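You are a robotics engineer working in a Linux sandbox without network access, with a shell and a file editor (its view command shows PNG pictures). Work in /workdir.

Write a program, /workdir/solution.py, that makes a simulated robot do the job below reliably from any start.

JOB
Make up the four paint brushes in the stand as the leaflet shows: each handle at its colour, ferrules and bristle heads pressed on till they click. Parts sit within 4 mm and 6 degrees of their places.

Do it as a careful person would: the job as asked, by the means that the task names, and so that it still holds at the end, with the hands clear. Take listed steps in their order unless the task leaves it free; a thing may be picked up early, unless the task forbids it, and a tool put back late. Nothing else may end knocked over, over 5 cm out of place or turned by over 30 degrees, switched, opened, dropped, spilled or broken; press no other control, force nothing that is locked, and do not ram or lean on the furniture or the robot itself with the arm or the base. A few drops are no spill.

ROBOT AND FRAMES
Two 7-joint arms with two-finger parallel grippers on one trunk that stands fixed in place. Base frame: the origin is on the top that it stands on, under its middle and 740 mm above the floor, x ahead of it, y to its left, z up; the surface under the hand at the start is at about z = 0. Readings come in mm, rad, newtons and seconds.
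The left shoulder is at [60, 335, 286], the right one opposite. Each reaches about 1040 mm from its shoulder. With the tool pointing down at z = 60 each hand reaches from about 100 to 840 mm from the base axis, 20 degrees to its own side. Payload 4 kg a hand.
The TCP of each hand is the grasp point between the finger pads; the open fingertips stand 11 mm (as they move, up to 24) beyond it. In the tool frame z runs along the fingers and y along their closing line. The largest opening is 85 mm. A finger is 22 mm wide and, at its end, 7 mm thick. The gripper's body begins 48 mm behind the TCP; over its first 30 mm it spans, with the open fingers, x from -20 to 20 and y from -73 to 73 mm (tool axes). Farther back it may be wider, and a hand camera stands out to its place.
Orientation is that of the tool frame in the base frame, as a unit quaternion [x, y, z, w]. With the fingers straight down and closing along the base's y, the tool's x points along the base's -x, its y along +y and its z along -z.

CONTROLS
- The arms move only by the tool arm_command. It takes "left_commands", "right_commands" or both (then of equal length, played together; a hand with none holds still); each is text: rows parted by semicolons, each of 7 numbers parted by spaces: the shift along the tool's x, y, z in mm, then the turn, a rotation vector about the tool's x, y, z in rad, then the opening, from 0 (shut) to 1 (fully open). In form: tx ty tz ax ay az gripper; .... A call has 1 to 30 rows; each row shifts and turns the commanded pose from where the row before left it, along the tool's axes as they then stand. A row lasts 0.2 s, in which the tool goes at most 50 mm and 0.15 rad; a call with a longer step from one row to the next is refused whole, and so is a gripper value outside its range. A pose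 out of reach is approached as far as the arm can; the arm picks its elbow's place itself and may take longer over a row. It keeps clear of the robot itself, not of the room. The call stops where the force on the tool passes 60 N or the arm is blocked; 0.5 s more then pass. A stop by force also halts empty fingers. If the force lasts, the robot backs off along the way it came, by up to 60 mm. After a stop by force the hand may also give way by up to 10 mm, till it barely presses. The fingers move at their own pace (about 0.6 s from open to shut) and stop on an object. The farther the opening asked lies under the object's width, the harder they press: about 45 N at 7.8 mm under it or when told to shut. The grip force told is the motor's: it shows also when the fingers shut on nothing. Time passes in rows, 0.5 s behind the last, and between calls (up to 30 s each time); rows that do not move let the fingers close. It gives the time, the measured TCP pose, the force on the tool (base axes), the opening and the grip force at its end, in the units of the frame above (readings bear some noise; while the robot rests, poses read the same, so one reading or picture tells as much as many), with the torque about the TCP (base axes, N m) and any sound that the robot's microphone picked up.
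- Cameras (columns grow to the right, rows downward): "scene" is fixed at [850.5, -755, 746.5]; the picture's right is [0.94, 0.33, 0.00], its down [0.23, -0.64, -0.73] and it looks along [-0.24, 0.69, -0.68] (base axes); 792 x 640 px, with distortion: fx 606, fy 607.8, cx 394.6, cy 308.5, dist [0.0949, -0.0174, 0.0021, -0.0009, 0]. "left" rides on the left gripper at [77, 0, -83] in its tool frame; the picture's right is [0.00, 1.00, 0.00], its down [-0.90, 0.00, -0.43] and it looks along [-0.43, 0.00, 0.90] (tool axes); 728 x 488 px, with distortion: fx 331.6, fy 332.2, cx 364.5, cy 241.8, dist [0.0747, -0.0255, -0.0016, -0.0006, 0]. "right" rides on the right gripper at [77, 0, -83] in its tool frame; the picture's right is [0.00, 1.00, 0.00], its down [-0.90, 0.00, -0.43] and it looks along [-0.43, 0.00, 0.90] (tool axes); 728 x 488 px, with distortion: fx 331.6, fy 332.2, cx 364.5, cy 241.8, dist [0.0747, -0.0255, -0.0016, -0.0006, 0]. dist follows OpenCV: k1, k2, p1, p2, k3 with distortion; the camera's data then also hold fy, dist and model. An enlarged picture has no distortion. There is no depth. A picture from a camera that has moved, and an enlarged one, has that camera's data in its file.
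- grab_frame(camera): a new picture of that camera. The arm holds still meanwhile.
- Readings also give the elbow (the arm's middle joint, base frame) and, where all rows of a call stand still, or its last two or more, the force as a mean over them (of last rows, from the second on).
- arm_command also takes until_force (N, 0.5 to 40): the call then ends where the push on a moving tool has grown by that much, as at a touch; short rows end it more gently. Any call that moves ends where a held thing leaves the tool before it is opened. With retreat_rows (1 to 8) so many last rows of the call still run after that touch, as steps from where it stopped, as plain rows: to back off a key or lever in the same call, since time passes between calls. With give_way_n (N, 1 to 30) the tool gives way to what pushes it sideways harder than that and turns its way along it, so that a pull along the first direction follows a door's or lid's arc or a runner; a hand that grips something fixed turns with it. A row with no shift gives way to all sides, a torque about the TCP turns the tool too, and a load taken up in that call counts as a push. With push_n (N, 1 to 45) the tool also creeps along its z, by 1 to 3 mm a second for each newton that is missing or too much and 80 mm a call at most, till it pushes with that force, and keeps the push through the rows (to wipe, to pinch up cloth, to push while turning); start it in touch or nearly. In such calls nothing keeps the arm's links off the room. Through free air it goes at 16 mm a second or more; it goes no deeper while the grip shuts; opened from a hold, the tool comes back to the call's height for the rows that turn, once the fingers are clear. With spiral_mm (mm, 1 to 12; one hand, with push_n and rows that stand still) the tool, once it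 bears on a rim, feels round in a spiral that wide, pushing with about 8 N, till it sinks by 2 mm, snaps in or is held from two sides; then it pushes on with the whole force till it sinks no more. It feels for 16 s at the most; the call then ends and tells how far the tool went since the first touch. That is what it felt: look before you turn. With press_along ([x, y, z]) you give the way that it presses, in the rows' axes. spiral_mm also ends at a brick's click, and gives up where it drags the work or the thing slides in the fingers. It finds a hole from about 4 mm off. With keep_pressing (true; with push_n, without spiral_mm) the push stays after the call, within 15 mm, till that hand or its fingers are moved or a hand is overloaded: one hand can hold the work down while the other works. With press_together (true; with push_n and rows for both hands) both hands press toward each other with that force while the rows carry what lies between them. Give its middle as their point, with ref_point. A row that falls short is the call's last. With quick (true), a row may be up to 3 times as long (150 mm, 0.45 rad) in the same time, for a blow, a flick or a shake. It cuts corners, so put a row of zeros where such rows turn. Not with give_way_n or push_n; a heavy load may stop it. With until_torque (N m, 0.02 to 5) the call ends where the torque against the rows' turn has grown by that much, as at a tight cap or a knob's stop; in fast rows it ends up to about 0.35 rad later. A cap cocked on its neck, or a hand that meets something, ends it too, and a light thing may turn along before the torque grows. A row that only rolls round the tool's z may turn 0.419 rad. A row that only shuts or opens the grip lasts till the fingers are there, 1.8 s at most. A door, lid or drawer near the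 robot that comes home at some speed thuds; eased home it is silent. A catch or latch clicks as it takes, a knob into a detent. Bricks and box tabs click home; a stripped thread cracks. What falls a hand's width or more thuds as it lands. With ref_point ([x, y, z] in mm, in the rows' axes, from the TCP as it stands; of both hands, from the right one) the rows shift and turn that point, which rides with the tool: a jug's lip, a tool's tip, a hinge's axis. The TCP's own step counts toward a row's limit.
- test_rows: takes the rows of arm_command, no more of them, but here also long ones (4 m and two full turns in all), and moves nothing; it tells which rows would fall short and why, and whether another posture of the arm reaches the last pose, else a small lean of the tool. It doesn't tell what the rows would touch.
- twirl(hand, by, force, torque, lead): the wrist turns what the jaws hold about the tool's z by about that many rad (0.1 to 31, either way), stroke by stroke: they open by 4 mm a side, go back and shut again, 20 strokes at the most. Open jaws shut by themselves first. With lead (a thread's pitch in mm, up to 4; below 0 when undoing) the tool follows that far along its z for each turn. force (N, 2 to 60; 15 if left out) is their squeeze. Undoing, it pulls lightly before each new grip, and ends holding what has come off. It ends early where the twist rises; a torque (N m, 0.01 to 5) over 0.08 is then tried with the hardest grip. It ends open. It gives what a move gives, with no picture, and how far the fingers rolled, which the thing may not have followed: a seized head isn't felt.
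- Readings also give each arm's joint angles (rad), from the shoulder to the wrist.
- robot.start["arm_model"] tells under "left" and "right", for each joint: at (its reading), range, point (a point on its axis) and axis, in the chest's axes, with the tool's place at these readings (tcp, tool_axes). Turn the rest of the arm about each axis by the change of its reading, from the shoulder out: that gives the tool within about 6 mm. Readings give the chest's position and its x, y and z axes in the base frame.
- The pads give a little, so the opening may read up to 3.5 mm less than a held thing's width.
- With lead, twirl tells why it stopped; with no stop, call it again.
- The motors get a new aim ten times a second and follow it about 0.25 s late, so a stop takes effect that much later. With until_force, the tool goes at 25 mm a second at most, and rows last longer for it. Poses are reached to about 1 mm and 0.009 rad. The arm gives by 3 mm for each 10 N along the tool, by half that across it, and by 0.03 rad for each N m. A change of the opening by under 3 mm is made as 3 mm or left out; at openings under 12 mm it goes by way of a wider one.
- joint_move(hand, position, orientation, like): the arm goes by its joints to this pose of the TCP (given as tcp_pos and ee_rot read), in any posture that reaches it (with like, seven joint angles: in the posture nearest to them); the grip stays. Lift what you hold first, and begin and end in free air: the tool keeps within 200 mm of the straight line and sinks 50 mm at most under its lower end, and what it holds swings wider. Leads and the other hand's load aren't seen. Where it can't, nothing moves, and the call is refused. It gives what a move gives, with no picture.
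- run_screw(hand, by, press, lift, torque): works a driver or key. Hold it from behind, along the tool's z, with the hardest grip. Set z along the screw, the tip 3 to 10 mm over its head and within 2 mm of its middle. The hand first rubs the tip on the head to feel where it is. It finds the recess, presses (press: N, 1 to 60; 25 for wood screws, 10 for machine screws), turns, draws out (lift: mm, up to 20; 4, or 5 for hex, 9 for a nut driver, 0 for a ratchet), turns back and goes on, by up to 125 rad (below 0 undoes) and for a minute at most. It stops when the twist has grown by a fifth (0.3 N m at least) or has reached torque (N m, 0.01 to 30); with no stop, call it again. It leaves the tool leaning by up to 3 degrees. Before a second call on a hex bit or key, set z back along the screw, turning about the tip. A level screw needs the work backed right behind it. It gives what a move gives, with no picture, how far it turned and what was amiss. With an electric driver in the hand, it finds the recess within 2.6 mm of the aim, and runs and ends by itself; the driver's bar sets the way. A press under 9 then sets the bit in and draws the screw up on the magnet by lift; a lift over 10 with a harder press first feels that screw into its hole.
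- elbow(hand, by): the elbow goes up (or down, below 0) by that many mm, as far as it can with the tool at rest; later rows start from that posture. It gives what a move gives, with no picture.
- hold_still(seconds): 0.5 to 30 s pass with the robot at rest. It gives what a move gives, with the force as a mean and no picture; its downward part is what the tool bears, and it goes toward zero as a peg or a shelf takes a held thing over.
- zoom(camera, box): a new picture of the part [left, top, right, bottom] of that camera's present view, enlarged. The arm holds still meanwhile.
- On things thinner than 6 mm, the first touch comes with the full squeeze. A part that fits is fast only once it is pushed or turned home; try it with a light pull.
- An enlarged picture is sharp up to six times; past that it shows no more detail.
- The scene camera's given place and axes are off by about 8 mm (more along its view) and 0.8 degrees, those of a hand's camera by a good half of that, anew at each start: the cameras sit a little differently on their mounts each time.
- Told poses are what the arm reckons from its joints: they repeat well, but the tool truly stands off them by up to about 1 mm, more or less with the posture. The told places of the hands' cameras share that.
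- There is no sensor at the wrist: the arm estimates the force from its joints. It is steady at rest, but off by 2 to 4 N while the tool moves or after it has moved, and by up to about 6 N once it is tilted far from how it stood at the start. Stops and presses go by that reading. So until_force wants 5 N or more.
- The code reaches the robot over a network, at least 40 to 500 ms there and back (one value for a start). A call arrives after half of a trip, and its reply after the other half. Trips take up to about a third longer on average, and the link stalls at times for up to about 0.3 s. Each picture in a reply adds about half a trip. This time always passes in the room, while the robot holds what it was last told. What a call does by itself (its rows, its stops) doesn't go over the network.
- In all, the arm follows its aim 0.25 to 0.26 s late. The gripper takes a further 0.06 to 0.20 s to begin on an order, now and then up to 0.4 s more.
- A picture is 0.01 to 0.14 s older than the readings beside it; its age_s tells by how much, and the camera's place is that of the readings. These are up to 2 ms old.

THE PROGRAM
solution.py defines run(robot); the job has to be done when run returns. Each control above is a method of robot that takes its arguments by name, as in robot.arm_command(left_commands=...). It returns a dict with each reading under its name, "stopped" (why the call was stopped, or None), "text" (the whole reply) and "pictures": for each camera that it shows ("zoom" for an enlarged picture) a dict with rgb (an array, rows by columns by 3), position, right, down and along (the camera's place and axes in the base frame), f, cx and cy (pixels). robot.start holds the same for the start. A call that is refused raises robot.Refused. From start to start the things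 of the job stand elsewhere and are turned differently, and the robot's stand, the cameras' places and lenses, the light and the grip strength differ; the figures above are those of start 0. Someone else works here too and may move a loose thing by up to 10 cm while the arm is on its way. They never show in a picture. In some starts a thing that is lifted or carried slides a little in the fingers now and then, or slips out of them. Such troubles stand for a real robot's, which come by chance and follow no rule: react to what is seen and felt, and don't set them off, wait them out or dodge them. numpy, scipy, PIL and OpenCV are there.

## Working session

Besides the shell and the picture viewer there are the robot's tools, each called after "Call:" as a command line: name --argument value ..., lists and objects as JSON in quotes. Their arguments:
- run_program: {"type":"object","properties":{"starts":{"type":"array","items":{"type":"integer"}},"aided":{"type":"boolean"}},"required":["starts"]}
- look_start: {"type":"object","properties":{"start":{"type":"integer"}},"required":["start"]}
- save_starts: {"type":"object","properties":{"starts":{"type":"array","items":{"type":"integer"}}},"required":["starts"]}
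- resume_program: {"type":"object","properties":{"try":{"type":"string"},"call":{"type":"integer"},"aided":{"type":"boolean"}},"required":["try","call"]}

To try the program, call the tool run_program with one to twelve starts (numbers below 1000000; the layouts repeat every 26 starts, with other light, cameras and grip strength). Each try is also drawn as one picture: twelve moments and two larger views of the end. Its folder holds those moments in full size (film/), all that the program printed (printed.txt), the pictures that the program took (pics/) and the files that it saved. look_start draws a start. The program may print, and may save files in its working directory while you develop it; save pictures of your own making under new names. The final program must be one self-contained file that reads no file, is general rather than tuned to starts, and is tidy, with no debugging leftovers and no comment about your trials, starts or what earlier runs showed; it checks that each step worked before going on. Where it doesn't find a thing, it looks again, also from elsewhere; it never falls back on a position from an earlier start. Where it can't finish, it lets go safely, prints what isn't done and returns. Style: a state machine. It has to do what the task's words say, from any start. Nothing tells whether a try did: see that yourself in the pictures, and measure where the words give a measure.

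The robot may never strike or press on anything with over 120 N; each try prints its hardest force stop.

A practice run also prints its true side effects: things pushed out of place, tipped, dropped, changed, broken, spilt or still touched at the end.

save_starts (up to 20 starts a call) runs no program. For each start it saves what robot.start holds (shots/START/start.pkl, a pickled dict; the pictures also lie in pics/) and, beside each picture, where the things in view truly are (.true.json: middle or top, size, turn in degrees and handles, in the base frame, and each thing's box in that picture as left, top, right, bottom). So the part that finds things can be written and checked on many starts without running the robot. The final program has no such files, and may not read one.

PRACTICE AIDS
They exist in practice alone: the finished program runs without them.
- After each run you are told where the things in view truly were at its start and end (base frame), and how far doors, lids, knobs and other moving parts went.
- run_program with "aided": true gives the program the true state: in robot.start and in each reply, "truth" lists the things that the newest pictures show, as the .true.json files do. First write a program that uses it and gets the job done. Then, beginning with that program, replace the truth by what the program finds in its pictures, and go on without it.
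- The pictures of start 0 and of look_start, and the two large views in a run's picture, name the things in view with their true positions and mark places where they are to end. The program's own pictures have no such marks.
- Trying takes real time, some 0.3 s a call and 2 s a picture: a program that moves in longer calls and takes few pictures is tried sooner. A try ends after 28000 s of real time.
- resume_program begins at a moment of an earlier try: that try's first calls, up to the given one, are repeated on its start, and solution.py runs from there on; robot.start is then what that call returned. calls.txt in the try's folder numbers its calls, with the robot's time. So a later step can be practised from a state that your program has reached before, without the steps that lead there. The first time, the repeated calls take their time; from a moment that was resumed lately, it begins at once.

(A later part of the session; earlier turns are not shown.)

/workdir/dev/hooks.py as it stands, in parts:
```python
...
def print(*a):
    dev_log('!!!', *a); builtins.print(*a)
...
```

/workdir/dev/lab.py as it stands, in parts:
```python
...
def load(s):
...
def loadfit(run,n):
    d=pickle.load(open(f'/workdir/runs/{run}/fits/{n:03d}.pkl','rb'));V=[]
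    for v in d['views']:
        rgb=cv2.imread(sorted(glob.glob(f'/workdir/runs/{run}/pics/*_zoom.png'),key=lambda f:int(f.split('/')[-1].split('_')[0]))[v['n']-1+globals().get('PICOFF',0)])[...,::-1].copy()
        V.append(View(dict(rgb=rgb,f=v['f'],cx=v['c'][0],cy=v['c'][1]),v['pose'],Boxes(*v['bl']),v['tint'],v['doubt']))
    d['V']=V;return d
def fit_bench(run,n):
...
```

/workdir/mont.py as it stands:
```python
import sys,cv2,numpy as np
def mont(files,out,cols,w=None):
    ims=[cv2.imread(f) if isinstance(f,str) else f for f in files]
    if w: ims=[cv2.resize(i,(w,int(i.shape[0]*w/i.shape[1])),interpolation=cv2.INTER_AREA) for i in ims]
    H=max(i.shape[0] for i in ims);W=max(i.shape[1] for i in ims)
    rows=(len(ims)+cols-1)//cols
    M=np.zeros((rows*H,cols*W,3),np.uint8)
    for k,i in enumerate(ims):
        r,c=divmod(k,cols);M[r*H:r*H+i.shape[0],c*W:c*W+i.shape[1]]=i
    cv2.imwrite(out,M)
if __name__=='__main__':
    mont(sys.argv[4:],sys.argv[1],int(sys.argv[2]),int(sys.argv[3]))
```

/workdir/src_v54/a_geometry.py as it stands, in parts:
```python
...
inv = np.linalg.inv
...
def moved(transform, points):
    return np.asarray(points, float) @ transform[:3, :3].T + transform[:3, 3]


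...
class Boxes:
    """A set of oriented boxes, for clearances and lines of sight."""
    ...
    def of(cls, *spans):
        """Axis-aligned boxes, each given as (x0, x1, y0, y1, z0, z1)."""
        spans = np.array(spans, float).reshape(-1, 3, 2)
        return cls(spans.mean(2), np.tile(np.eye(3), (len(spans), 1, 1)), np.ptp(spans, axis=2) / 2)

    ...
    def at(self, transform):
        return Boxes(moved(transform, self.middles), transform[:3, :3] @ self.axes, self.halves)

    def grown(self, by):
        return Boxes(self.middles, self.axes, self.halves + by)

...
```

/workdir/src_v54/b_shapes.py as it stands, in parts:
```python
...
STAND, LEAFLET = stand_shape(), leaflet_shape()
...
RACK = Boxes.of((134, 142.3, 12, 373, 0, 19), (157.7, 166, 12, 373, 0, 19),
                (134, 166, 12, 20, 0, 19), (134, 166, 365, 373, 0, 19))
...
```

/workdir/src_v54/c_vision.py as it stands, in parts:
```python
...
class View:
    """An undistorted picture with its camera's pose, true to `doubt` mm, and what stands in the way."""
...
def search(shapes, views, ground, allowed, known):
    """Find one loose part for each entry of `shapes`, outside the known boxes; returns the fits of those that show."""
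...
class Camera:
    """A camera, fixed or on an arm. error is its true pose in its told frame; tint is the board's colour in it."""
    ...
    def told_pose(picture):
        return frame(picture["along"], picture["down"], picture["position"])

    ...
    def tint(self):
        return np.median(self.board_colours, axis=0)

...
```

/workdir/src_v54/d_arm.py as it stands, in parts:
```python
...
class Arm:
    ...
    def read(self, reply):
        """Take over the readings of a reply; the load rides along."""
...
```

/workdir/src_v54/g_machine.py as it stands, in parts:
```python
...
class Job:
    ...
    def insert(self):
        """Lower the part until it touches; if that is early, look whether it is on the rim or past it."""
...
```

View /workdir/m1.png

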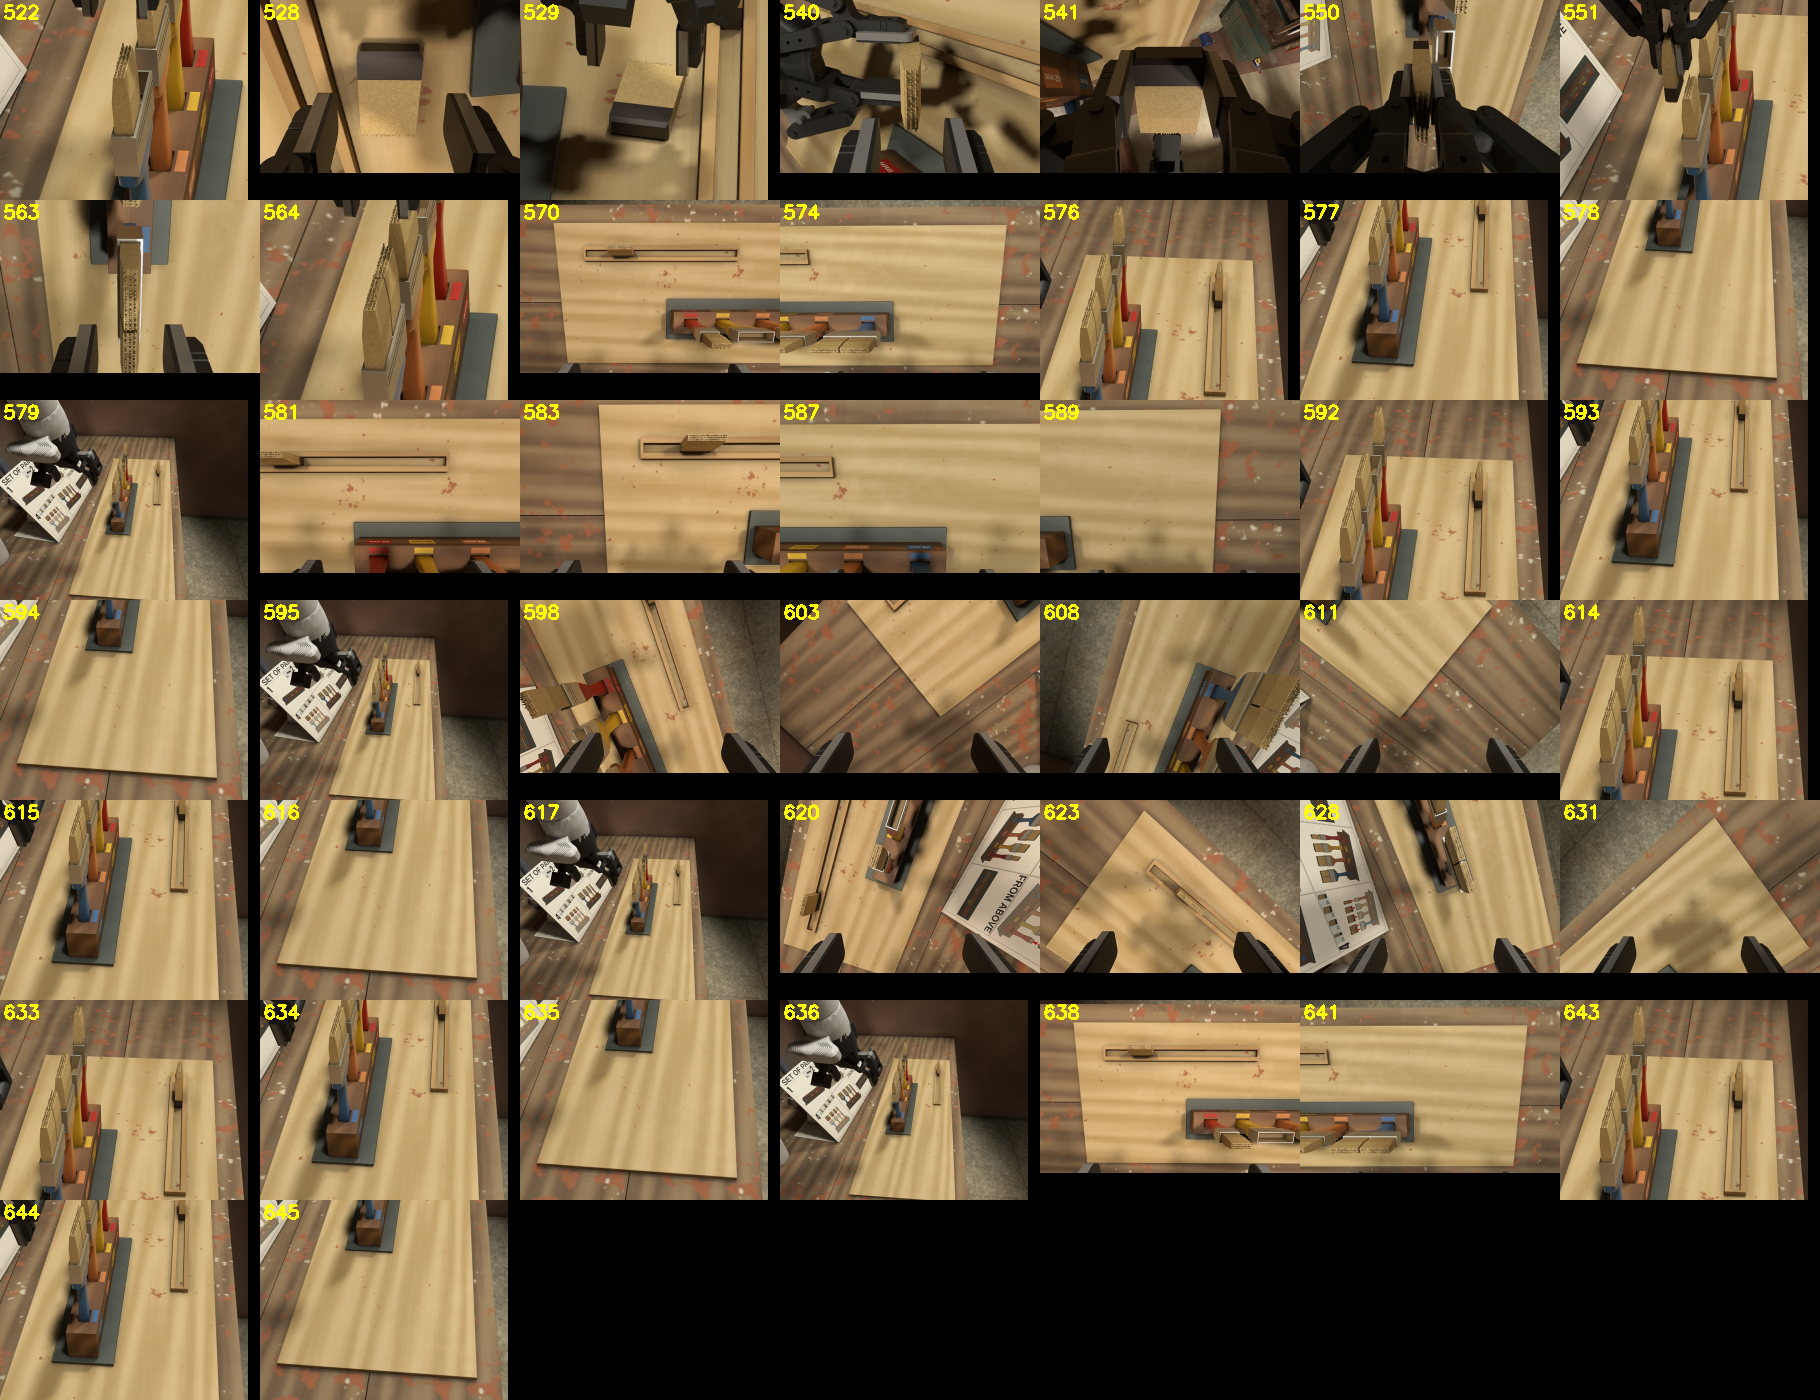

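```bash
cd /workdir && grep -n "found\|SURVEY" runs/058_start90/log.txt | cut -c1-190; ls runs/054_start90/pics | grep zoom.png | head -50 | tr '\n' ' '; echo; ls runs/058_start90/pics | grep zoom.png | head -50 | tr '\n' ' '; cat runs/054_start90/pics/570_zoom.json; cd runs/054_start90/pics; python - <<'EOF'
import sys,glob; sys.path.insert(0,'/workdir')
from mont import mont
import cv2
fs=sorted(glob.glob('*_zoom.png'));fs=fs[15:26]+fs[-92:-56]
ims=[]
for f in fs:
    i=cv2.imread(f); s=min(230/i.shape[1],180/i.shape[0]); i=cv2.resize(i,None,fx=s,fy=s,interpolation=cv2.INTER_AREA); cv2.putText(i,f[:3],(3,18),0,.6,(0,255,255),2); ims.append(i)
mont(ims,'/workdir/m1.png',8)
EOF
```

```text
10:== SURVEY None None real 63 cpu 6 clock 103 call 52 rss 256
11:   fit 2 found first twin head merit 0.86 share 0.87 firm 0.72 col 0.98 seen 984 at [209.4  52.4  15.3] err [-0.6 -0.7 -0.2] tilt 90.0/90 
12:   fit 3 found red handle merit 0.83 share 0.83 firm 0.75 col 0.92 seen 741 at [ -1.6 346.   17.1] err [ 0.9  1.1 -0.2] tilt 89.7/90 
13:   fit 4 found yellow handle merit 0.79 share 0.73 firm 0.69 col 0.95 seen 1096 at [ -1.6 255.6  17.2] err [ 0.8  0.8 -0.2] tilt 89.8/90 
14:   fit 5 found narrow ferrule merit 0.79 share 0.77 firm 0.68 col 0.91 seen 401 at [180.  -31.8  17.4] err [-0.1  0.1 -1. ] tilt 90.0/90 g0.1
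15:   fit 6 found wide ferrule merit 0.78 share 0.79 firm 0.67 col 0.88 seen 392 at [ 131.  -244.8   17.4] err [-0.4  0.2 -1. ] tilt 90.0/90 g0.1
16:   fit 7 found wide head merit 0.77 share 0.80 firm 0.58 col 0.94 seen 599 at [149.9 191.4  43. ] err [ 0.2  0.3 -1.4] tilt 0.3/0 
17:   fit 8 found second twin head merit 0.76 share 0.81 firm 0.54 col 0.95 seen 628 at [100.8 165.7  15.2] err [ 0.  -0.3 -0.2] tilt 90.0/90 
18:   fit 9 found orange handle merit 0.76 share 0.68 firm 0.65 col 0.96 seen 1117 at [  -1.8 -254.7   17.3] err [-1.2  0.4 -0. ] tilt 90.1/90 
19:   fit 10 found medium ferrule merit 0.73 share 0.73 firm 0.52 col 0.93 seen 435 at [ 134.1 -133.    17.4] err [-0.2  0.  -1. ] tilt 90.2/90 g0.1
20:   fit 11 found narrow head merit 0.72 share 0.80 firm 0.57 col 0.79 seen 285 at [149.9 344.9  43. ] err [ 0.4 -0.2 -1.4] tilt 0.0/0 
21:   fit 12 found double ferrule merit 0.70 share 0.71 firm 0.62 col 0.77 seen 387 at [ 191.2 -336.    17.6] err [-0.4 -0.2 -0.9] tilt 89.9/90 g0.1
22:   fit 13 found blue handle merit 0.69 share 0.63 firm 0.45 col 0.98 seen 981 at [  -1.8 -360.1   17.1] err [-1.4  0.1 -0.2] tilt 90.1/90 
23:   fit 14 found medium head merit 0.63 share 0.69 firm 0.41 col 0.78 seen 455 at [148.  275.7  52.8] err [-1.6 -1.4  8.4] tilt 0.0/0 
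001_zoom.png 012_zoom.png 016_zoom.png 020_zoom.png 023_zoom.png 025_zoom.png 033_zoom.png 040_zoom.png 043_zoom.png 045_zoom.png 050_zoom.png 054_zoom.png 062_zoom.png 065_zoom.png 066_zoom.png 067_zoom.png 068_zoom.png 071_zoom.png 075_zoom.png 077_zoom.png 078_zoom.png 079_zoom.png 083_zoom.png 084_zoom.png 095_zoom.png 096_zoom.png 108_zoom.png 109_zoom.png 120_zoom.png 121_zoom.png 124_zoom.png 125_zoom.png 135_zoom.png 136_zoom.png 148_zoom.png 149_zoom.png 159_zoom.png 160_zoom.png 167_zoom.png 168_zoom.png 178_zoom.png 179_zoom.png 191_zoom.png 192_zoom.png 202_zoom.png 203_zoom.png 206_zoom.png 207_zoom.png 217_zoom.png 218_zoom.png 
001_zoom.png 012_zoom.png 016_zoom.png 020_zoom.png 023_zoom.png 025_zoom.png 033_zoom.png 040_zoom.png 043_zoom.png 045_zoom.png 050_zoom.png 054_zoom.png 062_zoom.png 065_zoom.png 066_zoom.png 067_zoom.png 068_zoom.png 071_zoom.png 075_zoom.png 077_zoom.png 078_zoom.png 079_zoom.png 083_zoom.png 084_zoom.png 095_zoom.png 096_zoom.png 106_zoom.png 107_zoom.png 116_zoom.png 117_zoom.png 121_zoom.png 122_zoom.png 132_zoom.png 133_zoom.png 143_zoom.png 144_zoom.png 153_zoom.png 154_zoom.png 161_zoom.png 162_zoom.png 176_zoom.png 177_zoom.png 187_zoom.png 188_zoom.png 197_zoom.png 198_zoom.png 202_zoom.png 203_zoom.png 215_zoom.png 216_zoom.png {"position": [553.6, 200.2, 478.6], "right": [-0.0016, -1.0, -0.0005], "down": [-0.9744, 0.0014, 0.225], "along": [-0.225, 0.0008, -0.9744], "f": 528.2, "cx": 359.0, "cy": 381.5, "age_s": 0.02}
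```

View /workdir/m1.png

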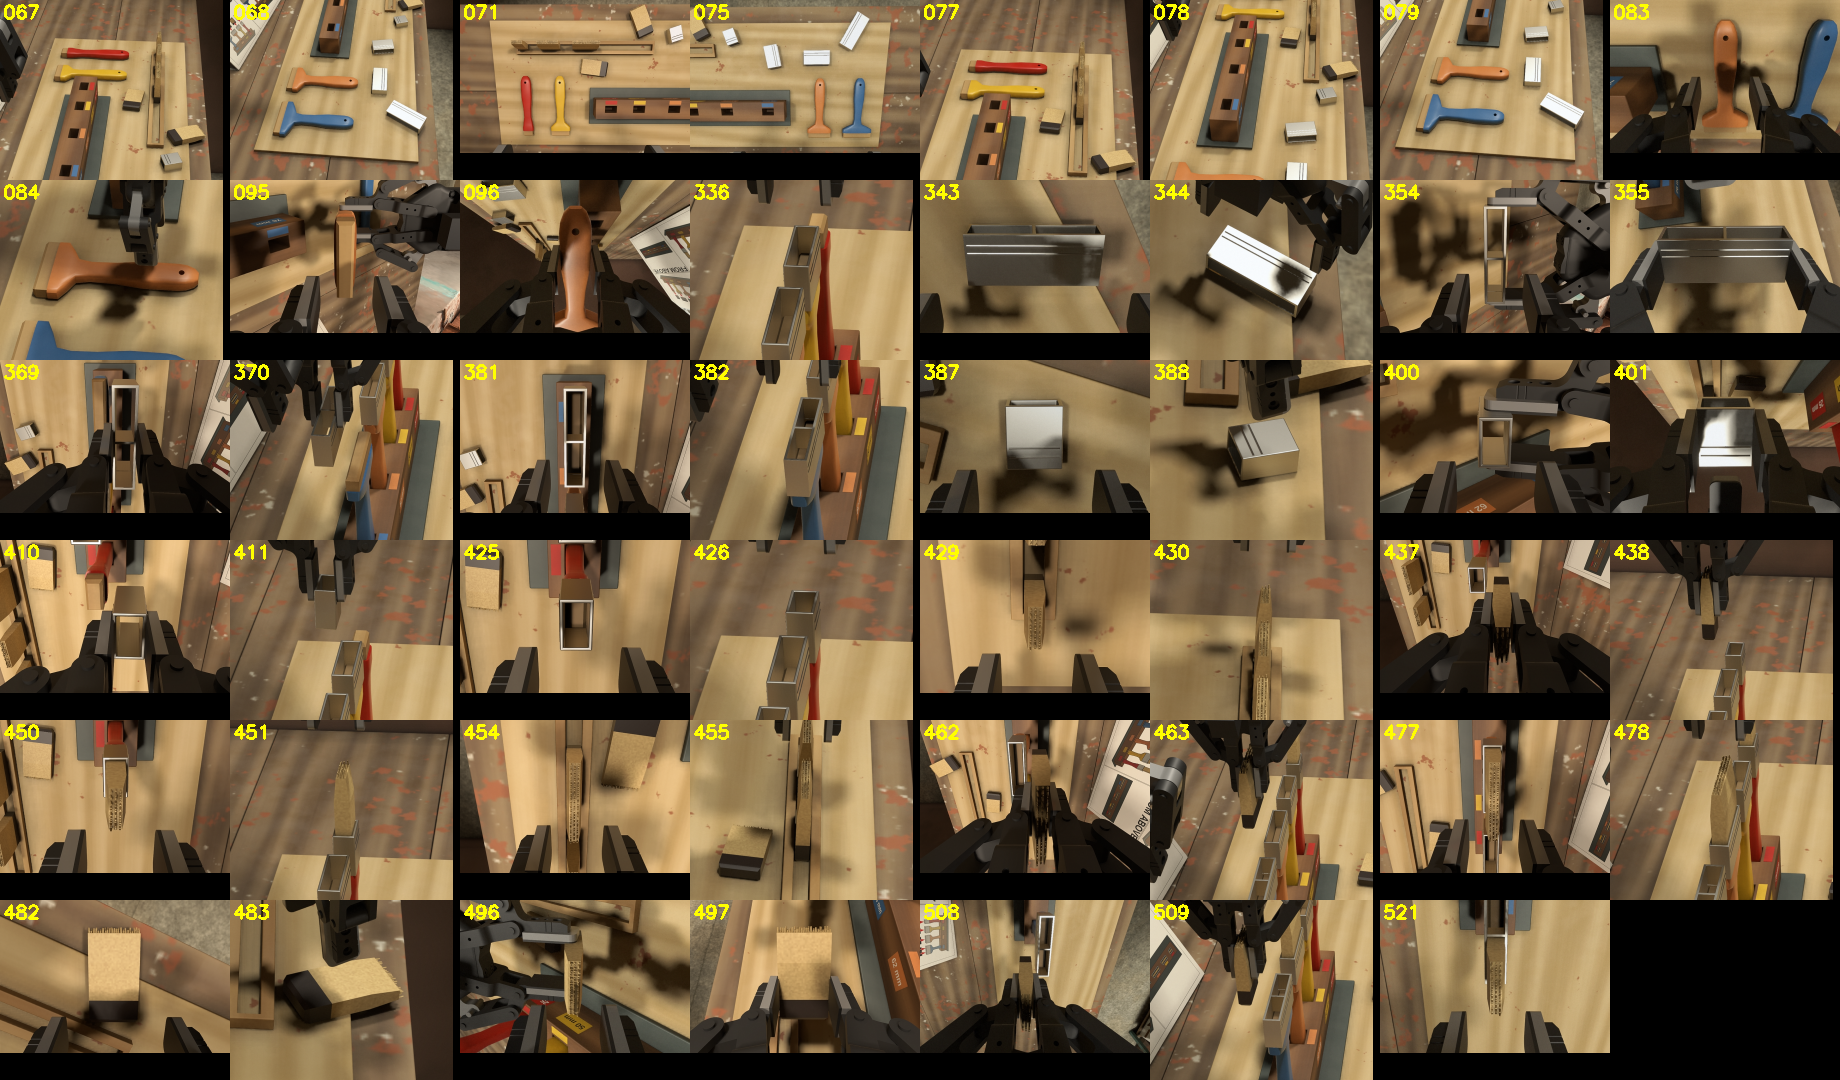

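```bash
cd /workdir && cat > dev/t40.py <<'EOF'
exec(open('/workdir/dev/lab.py').read())
d=loadfit('058_start90',2);b=fit_bench('058_start90',2)
def pj(run,n): return json.load(open(f'/workdir/runs/{run}/pics/{n:03d}_zoom.json'))
err={};tint={}
for v,n,c in zip(d['V'],(71,75,77),'lrs'):
    err[c]=inv(Camera.told_pose(pj('058_start90',n)))@v.pose;tint[c]=v.tint
def view(n,c):
    p=pj('054_start90',n);p['rgb']=cv2.imread(f'/workdir/runs/054_start90/pics/{n:03d}_zoom.png')[...,::-1].copy()
    return View(p,Camera.told_pose(p)@err[c],(RACK.grown(-0.7) + b.leaflet).at(b.board) + STAND.core.at(b.stand),tint[c],0.7)
def show(f): print([p.name for p in b.parts if p.shape is f.shape][0],'merit %.2f share %.2f firm %.2f col %.2f seen %d disc %.2f'%(f.merit,f.share,f.firmness,f.colour,f.seen,f.discount),moved(inv(b.board),moved(f.pose,f.shape.height/2*Z)),(inv(b.board)@f.pose)[:3,2],(inv(b.board)@f.pose)[:3,0])
V=[view(n,c) for n,c in zip((71,75,77,78,79),'lrsss')]
if __name__=='__main__':
  for p in b.parts: p.pose=None
  for f in search([p.shape for p in b.parts],V,b.ground,b.on_table,Boxes.of()): show(f)
  print()
  for f in search.fits:
    if f.shape is b.N['medium head'].shape: show(f)
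EOF
python dev/t40.py
```

```text
first twin head merit 0.86 share 0.87 firm 0.72 col 0.98 seen 984 disc 0.00 [209.27  52.2   15.31] [0.91 0.41 0.  ] [-0.41  0.91  0.  ]
red handle merit 0.83 share 0.83 firm 0.75 col 0.92 seen 741 disc 0.00 [ -1.81 345.67  17.15] [-1.   -0.    0.01] [ 0. -1. -0.]
yellow handle merit 0.79 share 0.73 firm 0.68 col 0.95 seen 1096 disc 0.00 [ -1.73 255.31  17.22] [-1. -0.  0.] [ 0. -1.  0.]
narrow ferrule merit 0.79 share 0.77 firm 0.68 col 0.91 seen 401 disc 0.00 [179.9  -32.03  17.44] [ 0.95  0.3  -0.  ] [-0.3   0.95  0.  ]
wide ferrule merit 0.78 share 0.79 firm 0.67 col 0.88 seen 402 disc 0.00 [ 131.   -244.8    17.39] [ 1.    0.01 -0.  ] [-0.01  1.    0.  ]
first twin head merit 0.76 share 0.81 firm 0.53 col 0.96 seen 628 disc 0.00 [100.68 165.41  15.27] [0.13 0.99 0.  ] [-0.99  0.13 -0.  ]
wide head merit 0.76 share 0.79 firm 0.63 col 0.86 seen 601 disc 0.00 [149.64 191.02  43.05] [-0. -0.  1.] [-0.  1.  0.]
orange handle merit 0.76 share 0.67 firm 0.64 col 0.96 seen 1117 disc 0.00 [  -1.81 -254.71   17.3 ] [-1. -0. -0.] [ 0. -1. -0.]
medium ferrule merit 0.73 share 0.73 firm 0.52 col 0.93 seen 435 disc 0.00 [ 134.04 -132.94   17.39] [ 0.17 -0.99 -0.  ] [ 0.99  0.17 -0.  ]
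narrow head merit 0.73 share 0.77 firm 0.59 col 0.82 seen 284 disc 0.00 [149.6  344.52  43.1 ] [0. 0. 1.] [ 0.  1. -0.]
double ferrule merit 0.70 share 0.71 firm 0.62 col 0.77 seen 386 disc 0.00 [ 191.17 -335.95   17.54] [0.49 0.87 0.  ] [-0.87  0.49 -0.  ]
blue handle merit 0.69 share 0.63 firm 0.45 col 0.98 seen 981 disc 0.00 [  -1.72 -360.01   17.1 ] [-1. -0. -0.] [ 0. -1.  0.]
medium head merit 0.66 share 0.78 firm 0.60 col 0.60 seen 186 disc 0.00 [  17.19 -119.47   39.26] [0.01 1.   0.  ] [-0.01 -0.    1.  ]

medium head merit 0.52 share 0.73 firm 0.39 col 0.44 seen 465 disc 0.00 [149.67 277.09  43.01] [ 0. -0.  1.] [-0. -1. -0.]
medium head merit 0.63 share 0.62 firm 0.41 col 0.87 seen 731 disc 0.00 [107.15 164.61  15.25] [0.13 0.99 0.  ] [-0.99  0.13 -0.  ]
medium head merit 0.64 share 0.70 firm 0.41 col 0.81 seen 457 disc 0.00 [148.17 275.56  52.86] [-0. -0.  1.] [-0.  1.  0.]
medium head merit 0.55 share 0.60 firm 0.25 col 0.79 seen 1101 disc 0.00 [212.01  46.24  15.31] [0.91 0.41 0.  ] [-0.41  0.91 -0.  ]
medium head merit 0.35 share 0.29 firm 0.10 col 0.65 seen 630 disc 0.00 [ 87.48 172.11  33.69] [0.13 0.99 0.  ] [-0.  0.  1.]
medium head merit 0.55 share 0.66 firm 0.34 col 0.66 seen 444 disc 0.00 [148.57 288.32  52.93] [-0.  0.  1.] [ 0.01  1.   -0.  ]
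medium head merit 0.25 share 0.30 firm 0.16 col 0.28 seen 693 disc 0.00 [ -37.93 -167.94   33.83] [-1. -0. -0.] [-0.  0.  1.]
medium head merit 0.25 share 0.36 firm 0.20 col 0.20 seen 657 disc 0.00 [ -10.35 -169.2    39.25] [-1.   -0.02  0.  ] [ 0. -0.  1.]
medium head merit 0.35 share 0.55 firm 0.39 col 0.25 seen 402 disc 0.05 [19.69 35.32 39.85] [0.15 0.07 0.99] [-0.01 -1.    0.08]
medium head merit 0.28 share 0.29 firm 0.20 col 0.35 seen 971 disc 0.00 [199.19  24.88  25.37] [ 0.92  0.4  -0.  ] [ 0.   -0.01  1.  ]
medium head merit 0.26 share 0.38 firm 0.19 col 0.21 seen 683 disc 0.00 [  -7.38 -169.06   39.23] [ 1.   -0.03 -0.  ] [ 0. -0.  1.]
medium head merit 0.32 share 0.55 firm 0.31 col 0.24 seen 518 disc 0.05 [   0.07 -155.97   38.89] [ 0.05 -0.16  0.99] [-1.   -0.04  0.04]
medium head merit 0.54 share 0.62 firm 0.29 col 0.71 seen 513 disc 0.00 [145.41 254.3   42.96] [-0. -0.  1.] [0.22 0.98 0.  ]
medium head merit 0.55 share 0.58 firm 0.38 col 0.68 seen 453 disc 0.00 [140.01 265.54  52.96] [0. 0. 1.] [ 0.01  1.   -0.  ]
medium head merit 0.52 share 0.73 firm 0.39 col 0.44 seen 465 disc 0.00 [149.67 277.11  43.01] [ 0. -0.  1.] [-0. -1. -0.]
medium head merit 0.45 share 0.66 firm 0.37 col 0.34 seen 487 disc 0.00 [139.25 230.46  43.03] [-0. -0.  1.] [0.01 1.   0.  ]
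medium head merit 0.46 share 0.68 firm 0.30 col 0.41 seen 456 disc 0.00 [148.5  261.21  52.89] [-0. -0.  1.] [ 0.01 -1.   -0.  ]
medium head merit 0.47 share 0.63 firm 0.31 col 0.47 seen 444 disc 0.00 [149.4  317.99  42.98] [0. 0. 1.] [-0. -1.  0.]
medium head merit 0.49 share 0.60 firm 0.34 col 0.52 seen 563 disc 0.00 [148.27 136.11  52.93] [-0.  0.  1.] [-0.01  1.   -0.  ]
medium head merit 0.31 share 0.42 firm 0.29 col 0.21 seen 777 disc 0.00 [159.58  17.58  54.02] [-0.03 -0.38  0.93] [-0.06  0.93  0.37]
medium head merit 0.19 share 0.25 firm 0.12 col 0.19 seen 773 disc 0.00 [137.11 -11.79  47.3 ] [ 0.02 -0.22  0.98] [-0.01  0.98  0.22]
medium head merit 0.27 share 0.40 firm 0.24 col 0.17 seen 760 disc 0.00 [138.7   10.58  51.8 ] [-0.02 -0.33  0.94] [0.   0.94 0.33]
medium head merit 0.43 share 0.57 firm 0.15 col 0.57 seen 539 disc 0.00 [149.19 121.13  49.3 ] [0.   0.28 0.96] [ 0.04  0.96 -0.28]
medium head merit 0.44 share 0.38 firm 0.31 col 0.63 seen 605 disc 0.00 [153.75 131.83  42.98] [-0.  0.  1.] [ 0.22 -0.97  0.  ]
medium head merit 0.38 share 0.24 firm 0.17 col 0.71 seen 528 disc 0.00 [ -39.42 -125.03   39.18] [-0.28  0.96  0.  ] [ 0. -0.  1.]
medium head merit 0.34 share 0.63 firm 0.44 col 0.10 seen 419 disc 0.05 [  20.44 -135.58   40.51] [ 0.13 -0.13  0.98] [-0.04 -0.99 -0.12]
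medium head merit 0.42 share 0.34 firm 0.17 col 0.74 seen 778 disc 0.00 [  26.81 -200.03   15.06] [ 0.02 -1.   -0.  ] [ 1.    0.02 -0.  ]
medium head merit 0.35 share 0.32 firm 0.20 col 0.52 seen 533 disc 0.00 [ -35.61 -142.97   39.14] [-0.24  0.97  0.  ] [ 0. -0.  1.]
medium head merit 0.40 share 0.31 firm 0.19 col 0.69 seen 836 disc 0.00 [  -0.66 -206.85   17.72] [-0.02 -1.   -0.08] [ 1.   -0.02  0.01]
medium head merit 0.30 share 0.60 firm 0.27 col 0.17 seen 381 disc 0.05 [  20.77 -111.01   41.07] [ 0.14 -0.09  0.99] [-0.02 -1.   -0.09]
medium head merit 0.39 share 0.56 firm 0.30 col 0.32 seen 480 disc 0.00 [17.63 91.28 48.47] [-0.01  0.    1.  ] [ 0.  1. -0.]
medium head merit 0.66 share 0.78 firm 0.60 col 0.60 seen 186 disc 0.00 [  17.19 -119.47   39.26] [0.01 1.   0.  ] [-0.01 -0.    1.  ]
medium head merit 0.33 share 0.40 firm 0.25 col 0.34 seen 738 disc 0.00 [ 24.85  -7.06 104.05] [ 0.01 -0.    1.  ] [0. 1. 0.]
medium head merit 0.28 share 0.38 firm 0.26 col 0.22 seen 751 disc 0.00 [ 23.09 -17.64 103.99] [ 0. -0.  1.] [0.05 1.   0.  ]
medium head merit 0.31 share 0.41 firm 0.22 col 0.31 seen 721 disc 0.00 [ 24.41  19.19 103.95] [0.01 0.   1.  ] [-0.01  1.   -0.  ]
medium head merit 0.46 share 0.52 firm 0.29 col 0.56 seen 571 disc 0.00 [18.81 53.28 48.66] [ 0. -0.  1.] [-0.01  1.    0.  ]
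medium head merit 0.31 share 0.28 firm 0.19 col 0.46 seen 783 disc 0.00 [-17.22  41.03  94.78] [-0.  1. -0.] [-0.  0.  1.]
medium head merit 0.31 share 0.42 firm 0.19 col 0.33 seen 786 disc 0.00 [  9.85  68.88 103.67] [0. 0. 1.] [ 1. -0. -0.]
medium head merit 0.54 share 0.70 firm 0.46 col 0.71 seen 376 disc 0.08 [150.67 277.52  33.22] [ 0.01 -0.13  0.99] [ 0.03 -0.99 -0.13]
medium head merit 0.53 share 0.60 firm 0.35 col 0.86 seen 731 disc 0.08 [107.17 164.47  15.48] [0.13 0.99 0.  ] [-0.99  0.13 -0.01]
medium head merit 0.59 share 0.74 firm 0.45 col 0.82 seen 379 disc 0.08 [149.63 277.04  43.01] [ 0. -0.  1.] [0. 1. 0.]
medium head merit 0.62 share 0.71 firm 0.54 col 0.86 seen 450 disc 0.08 [148.93 276.88  48.15] [-0.   -0.11  0.99] [-0.02  0.99  0.11]
medium head merit 0.60 share 0.71 firm 0.52 col 0.80 seen 384 disc 0.08 [151.06 277.71  31.18] [ 0.01 -0.01  1.  ] [-0.01  1.    0.01]
medium head merit 0.53 share 0.56 firm 0.36 col 0.90 seen 1017 disc 0.08 [210.24  49.68  16.98] [0.93 0.35 0.06] [-0.33  0.92 -0.21]
medium head merit 0.49 share 0.74 firm 0.45 col 0.53 seen 379 disc 0.08 [149.59 276.93  43.42] [ 0. -0.  1.] [-0. -1. -0.]
medium head merit 0.39 share 0.52 firm 0.21 col 0.66 seen 504 disc 0.08 [145.94 260.95  50.79] [-0.18 -0.21  0.96] [-0.01  0.98  0.21]
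medium head merit 0.53 share 0.60 firm 0.35 col 0.87 seen 730 disc 0.08 [107.16 164.6   15.35] [0.13 0.99 0.  ] [ 0.99 -0.13  0.01]
medium head merit 0.54 share 0.67 firm 0.35 col 0.85 seen 555 disc 0.08 [150.44 183.82  35.  ] [-0.01 -0.01  1.  ] [0.   1.   0.01]
medium head merit 0.49 share 0.74 firm 0.45 col 0.54 seen 379 disc 0.08 [149.61 277.01  43.26] [ 0. -0.  1.] [-0. -1. -0.]
medium head merit 0.49 share 0.74 firm 0.45 col 0.54 seen 379 disc 0.08 [149.6  277.02  43.31] [ 0. -0.  1.] [-0. -1. -0.]
medium head merit 0.59 share 0.74 firm 0.45 col 0.82 seen 379 disc 0.08 [149.63 277.11  43.06] [ 0. -0.  1.] [0. 1. 0.]
medium head merit 0.31 share 0.49 firm 0.28 col 0.39 seen 639 disc 0.08 [143.95  44.87  34.29] [-0.41  0.01  0.91] [ 0.01  1.   -0.01]
medium head merit 0.51 share 0.54 firm 0.45 col 0.79 seen 320 disc 0.08 [147.81 291.07  29.88] [-0.15 -0.8   0.58] [ 0.2  -0.6  -0.78]
medium head merit 0.59 share 0.73 firm 0.46 col 0.83 seen 379 disc 0.08 [149.81 277.32  42.  ] [0. 0. 1.] [-0.  1. -0.]
```

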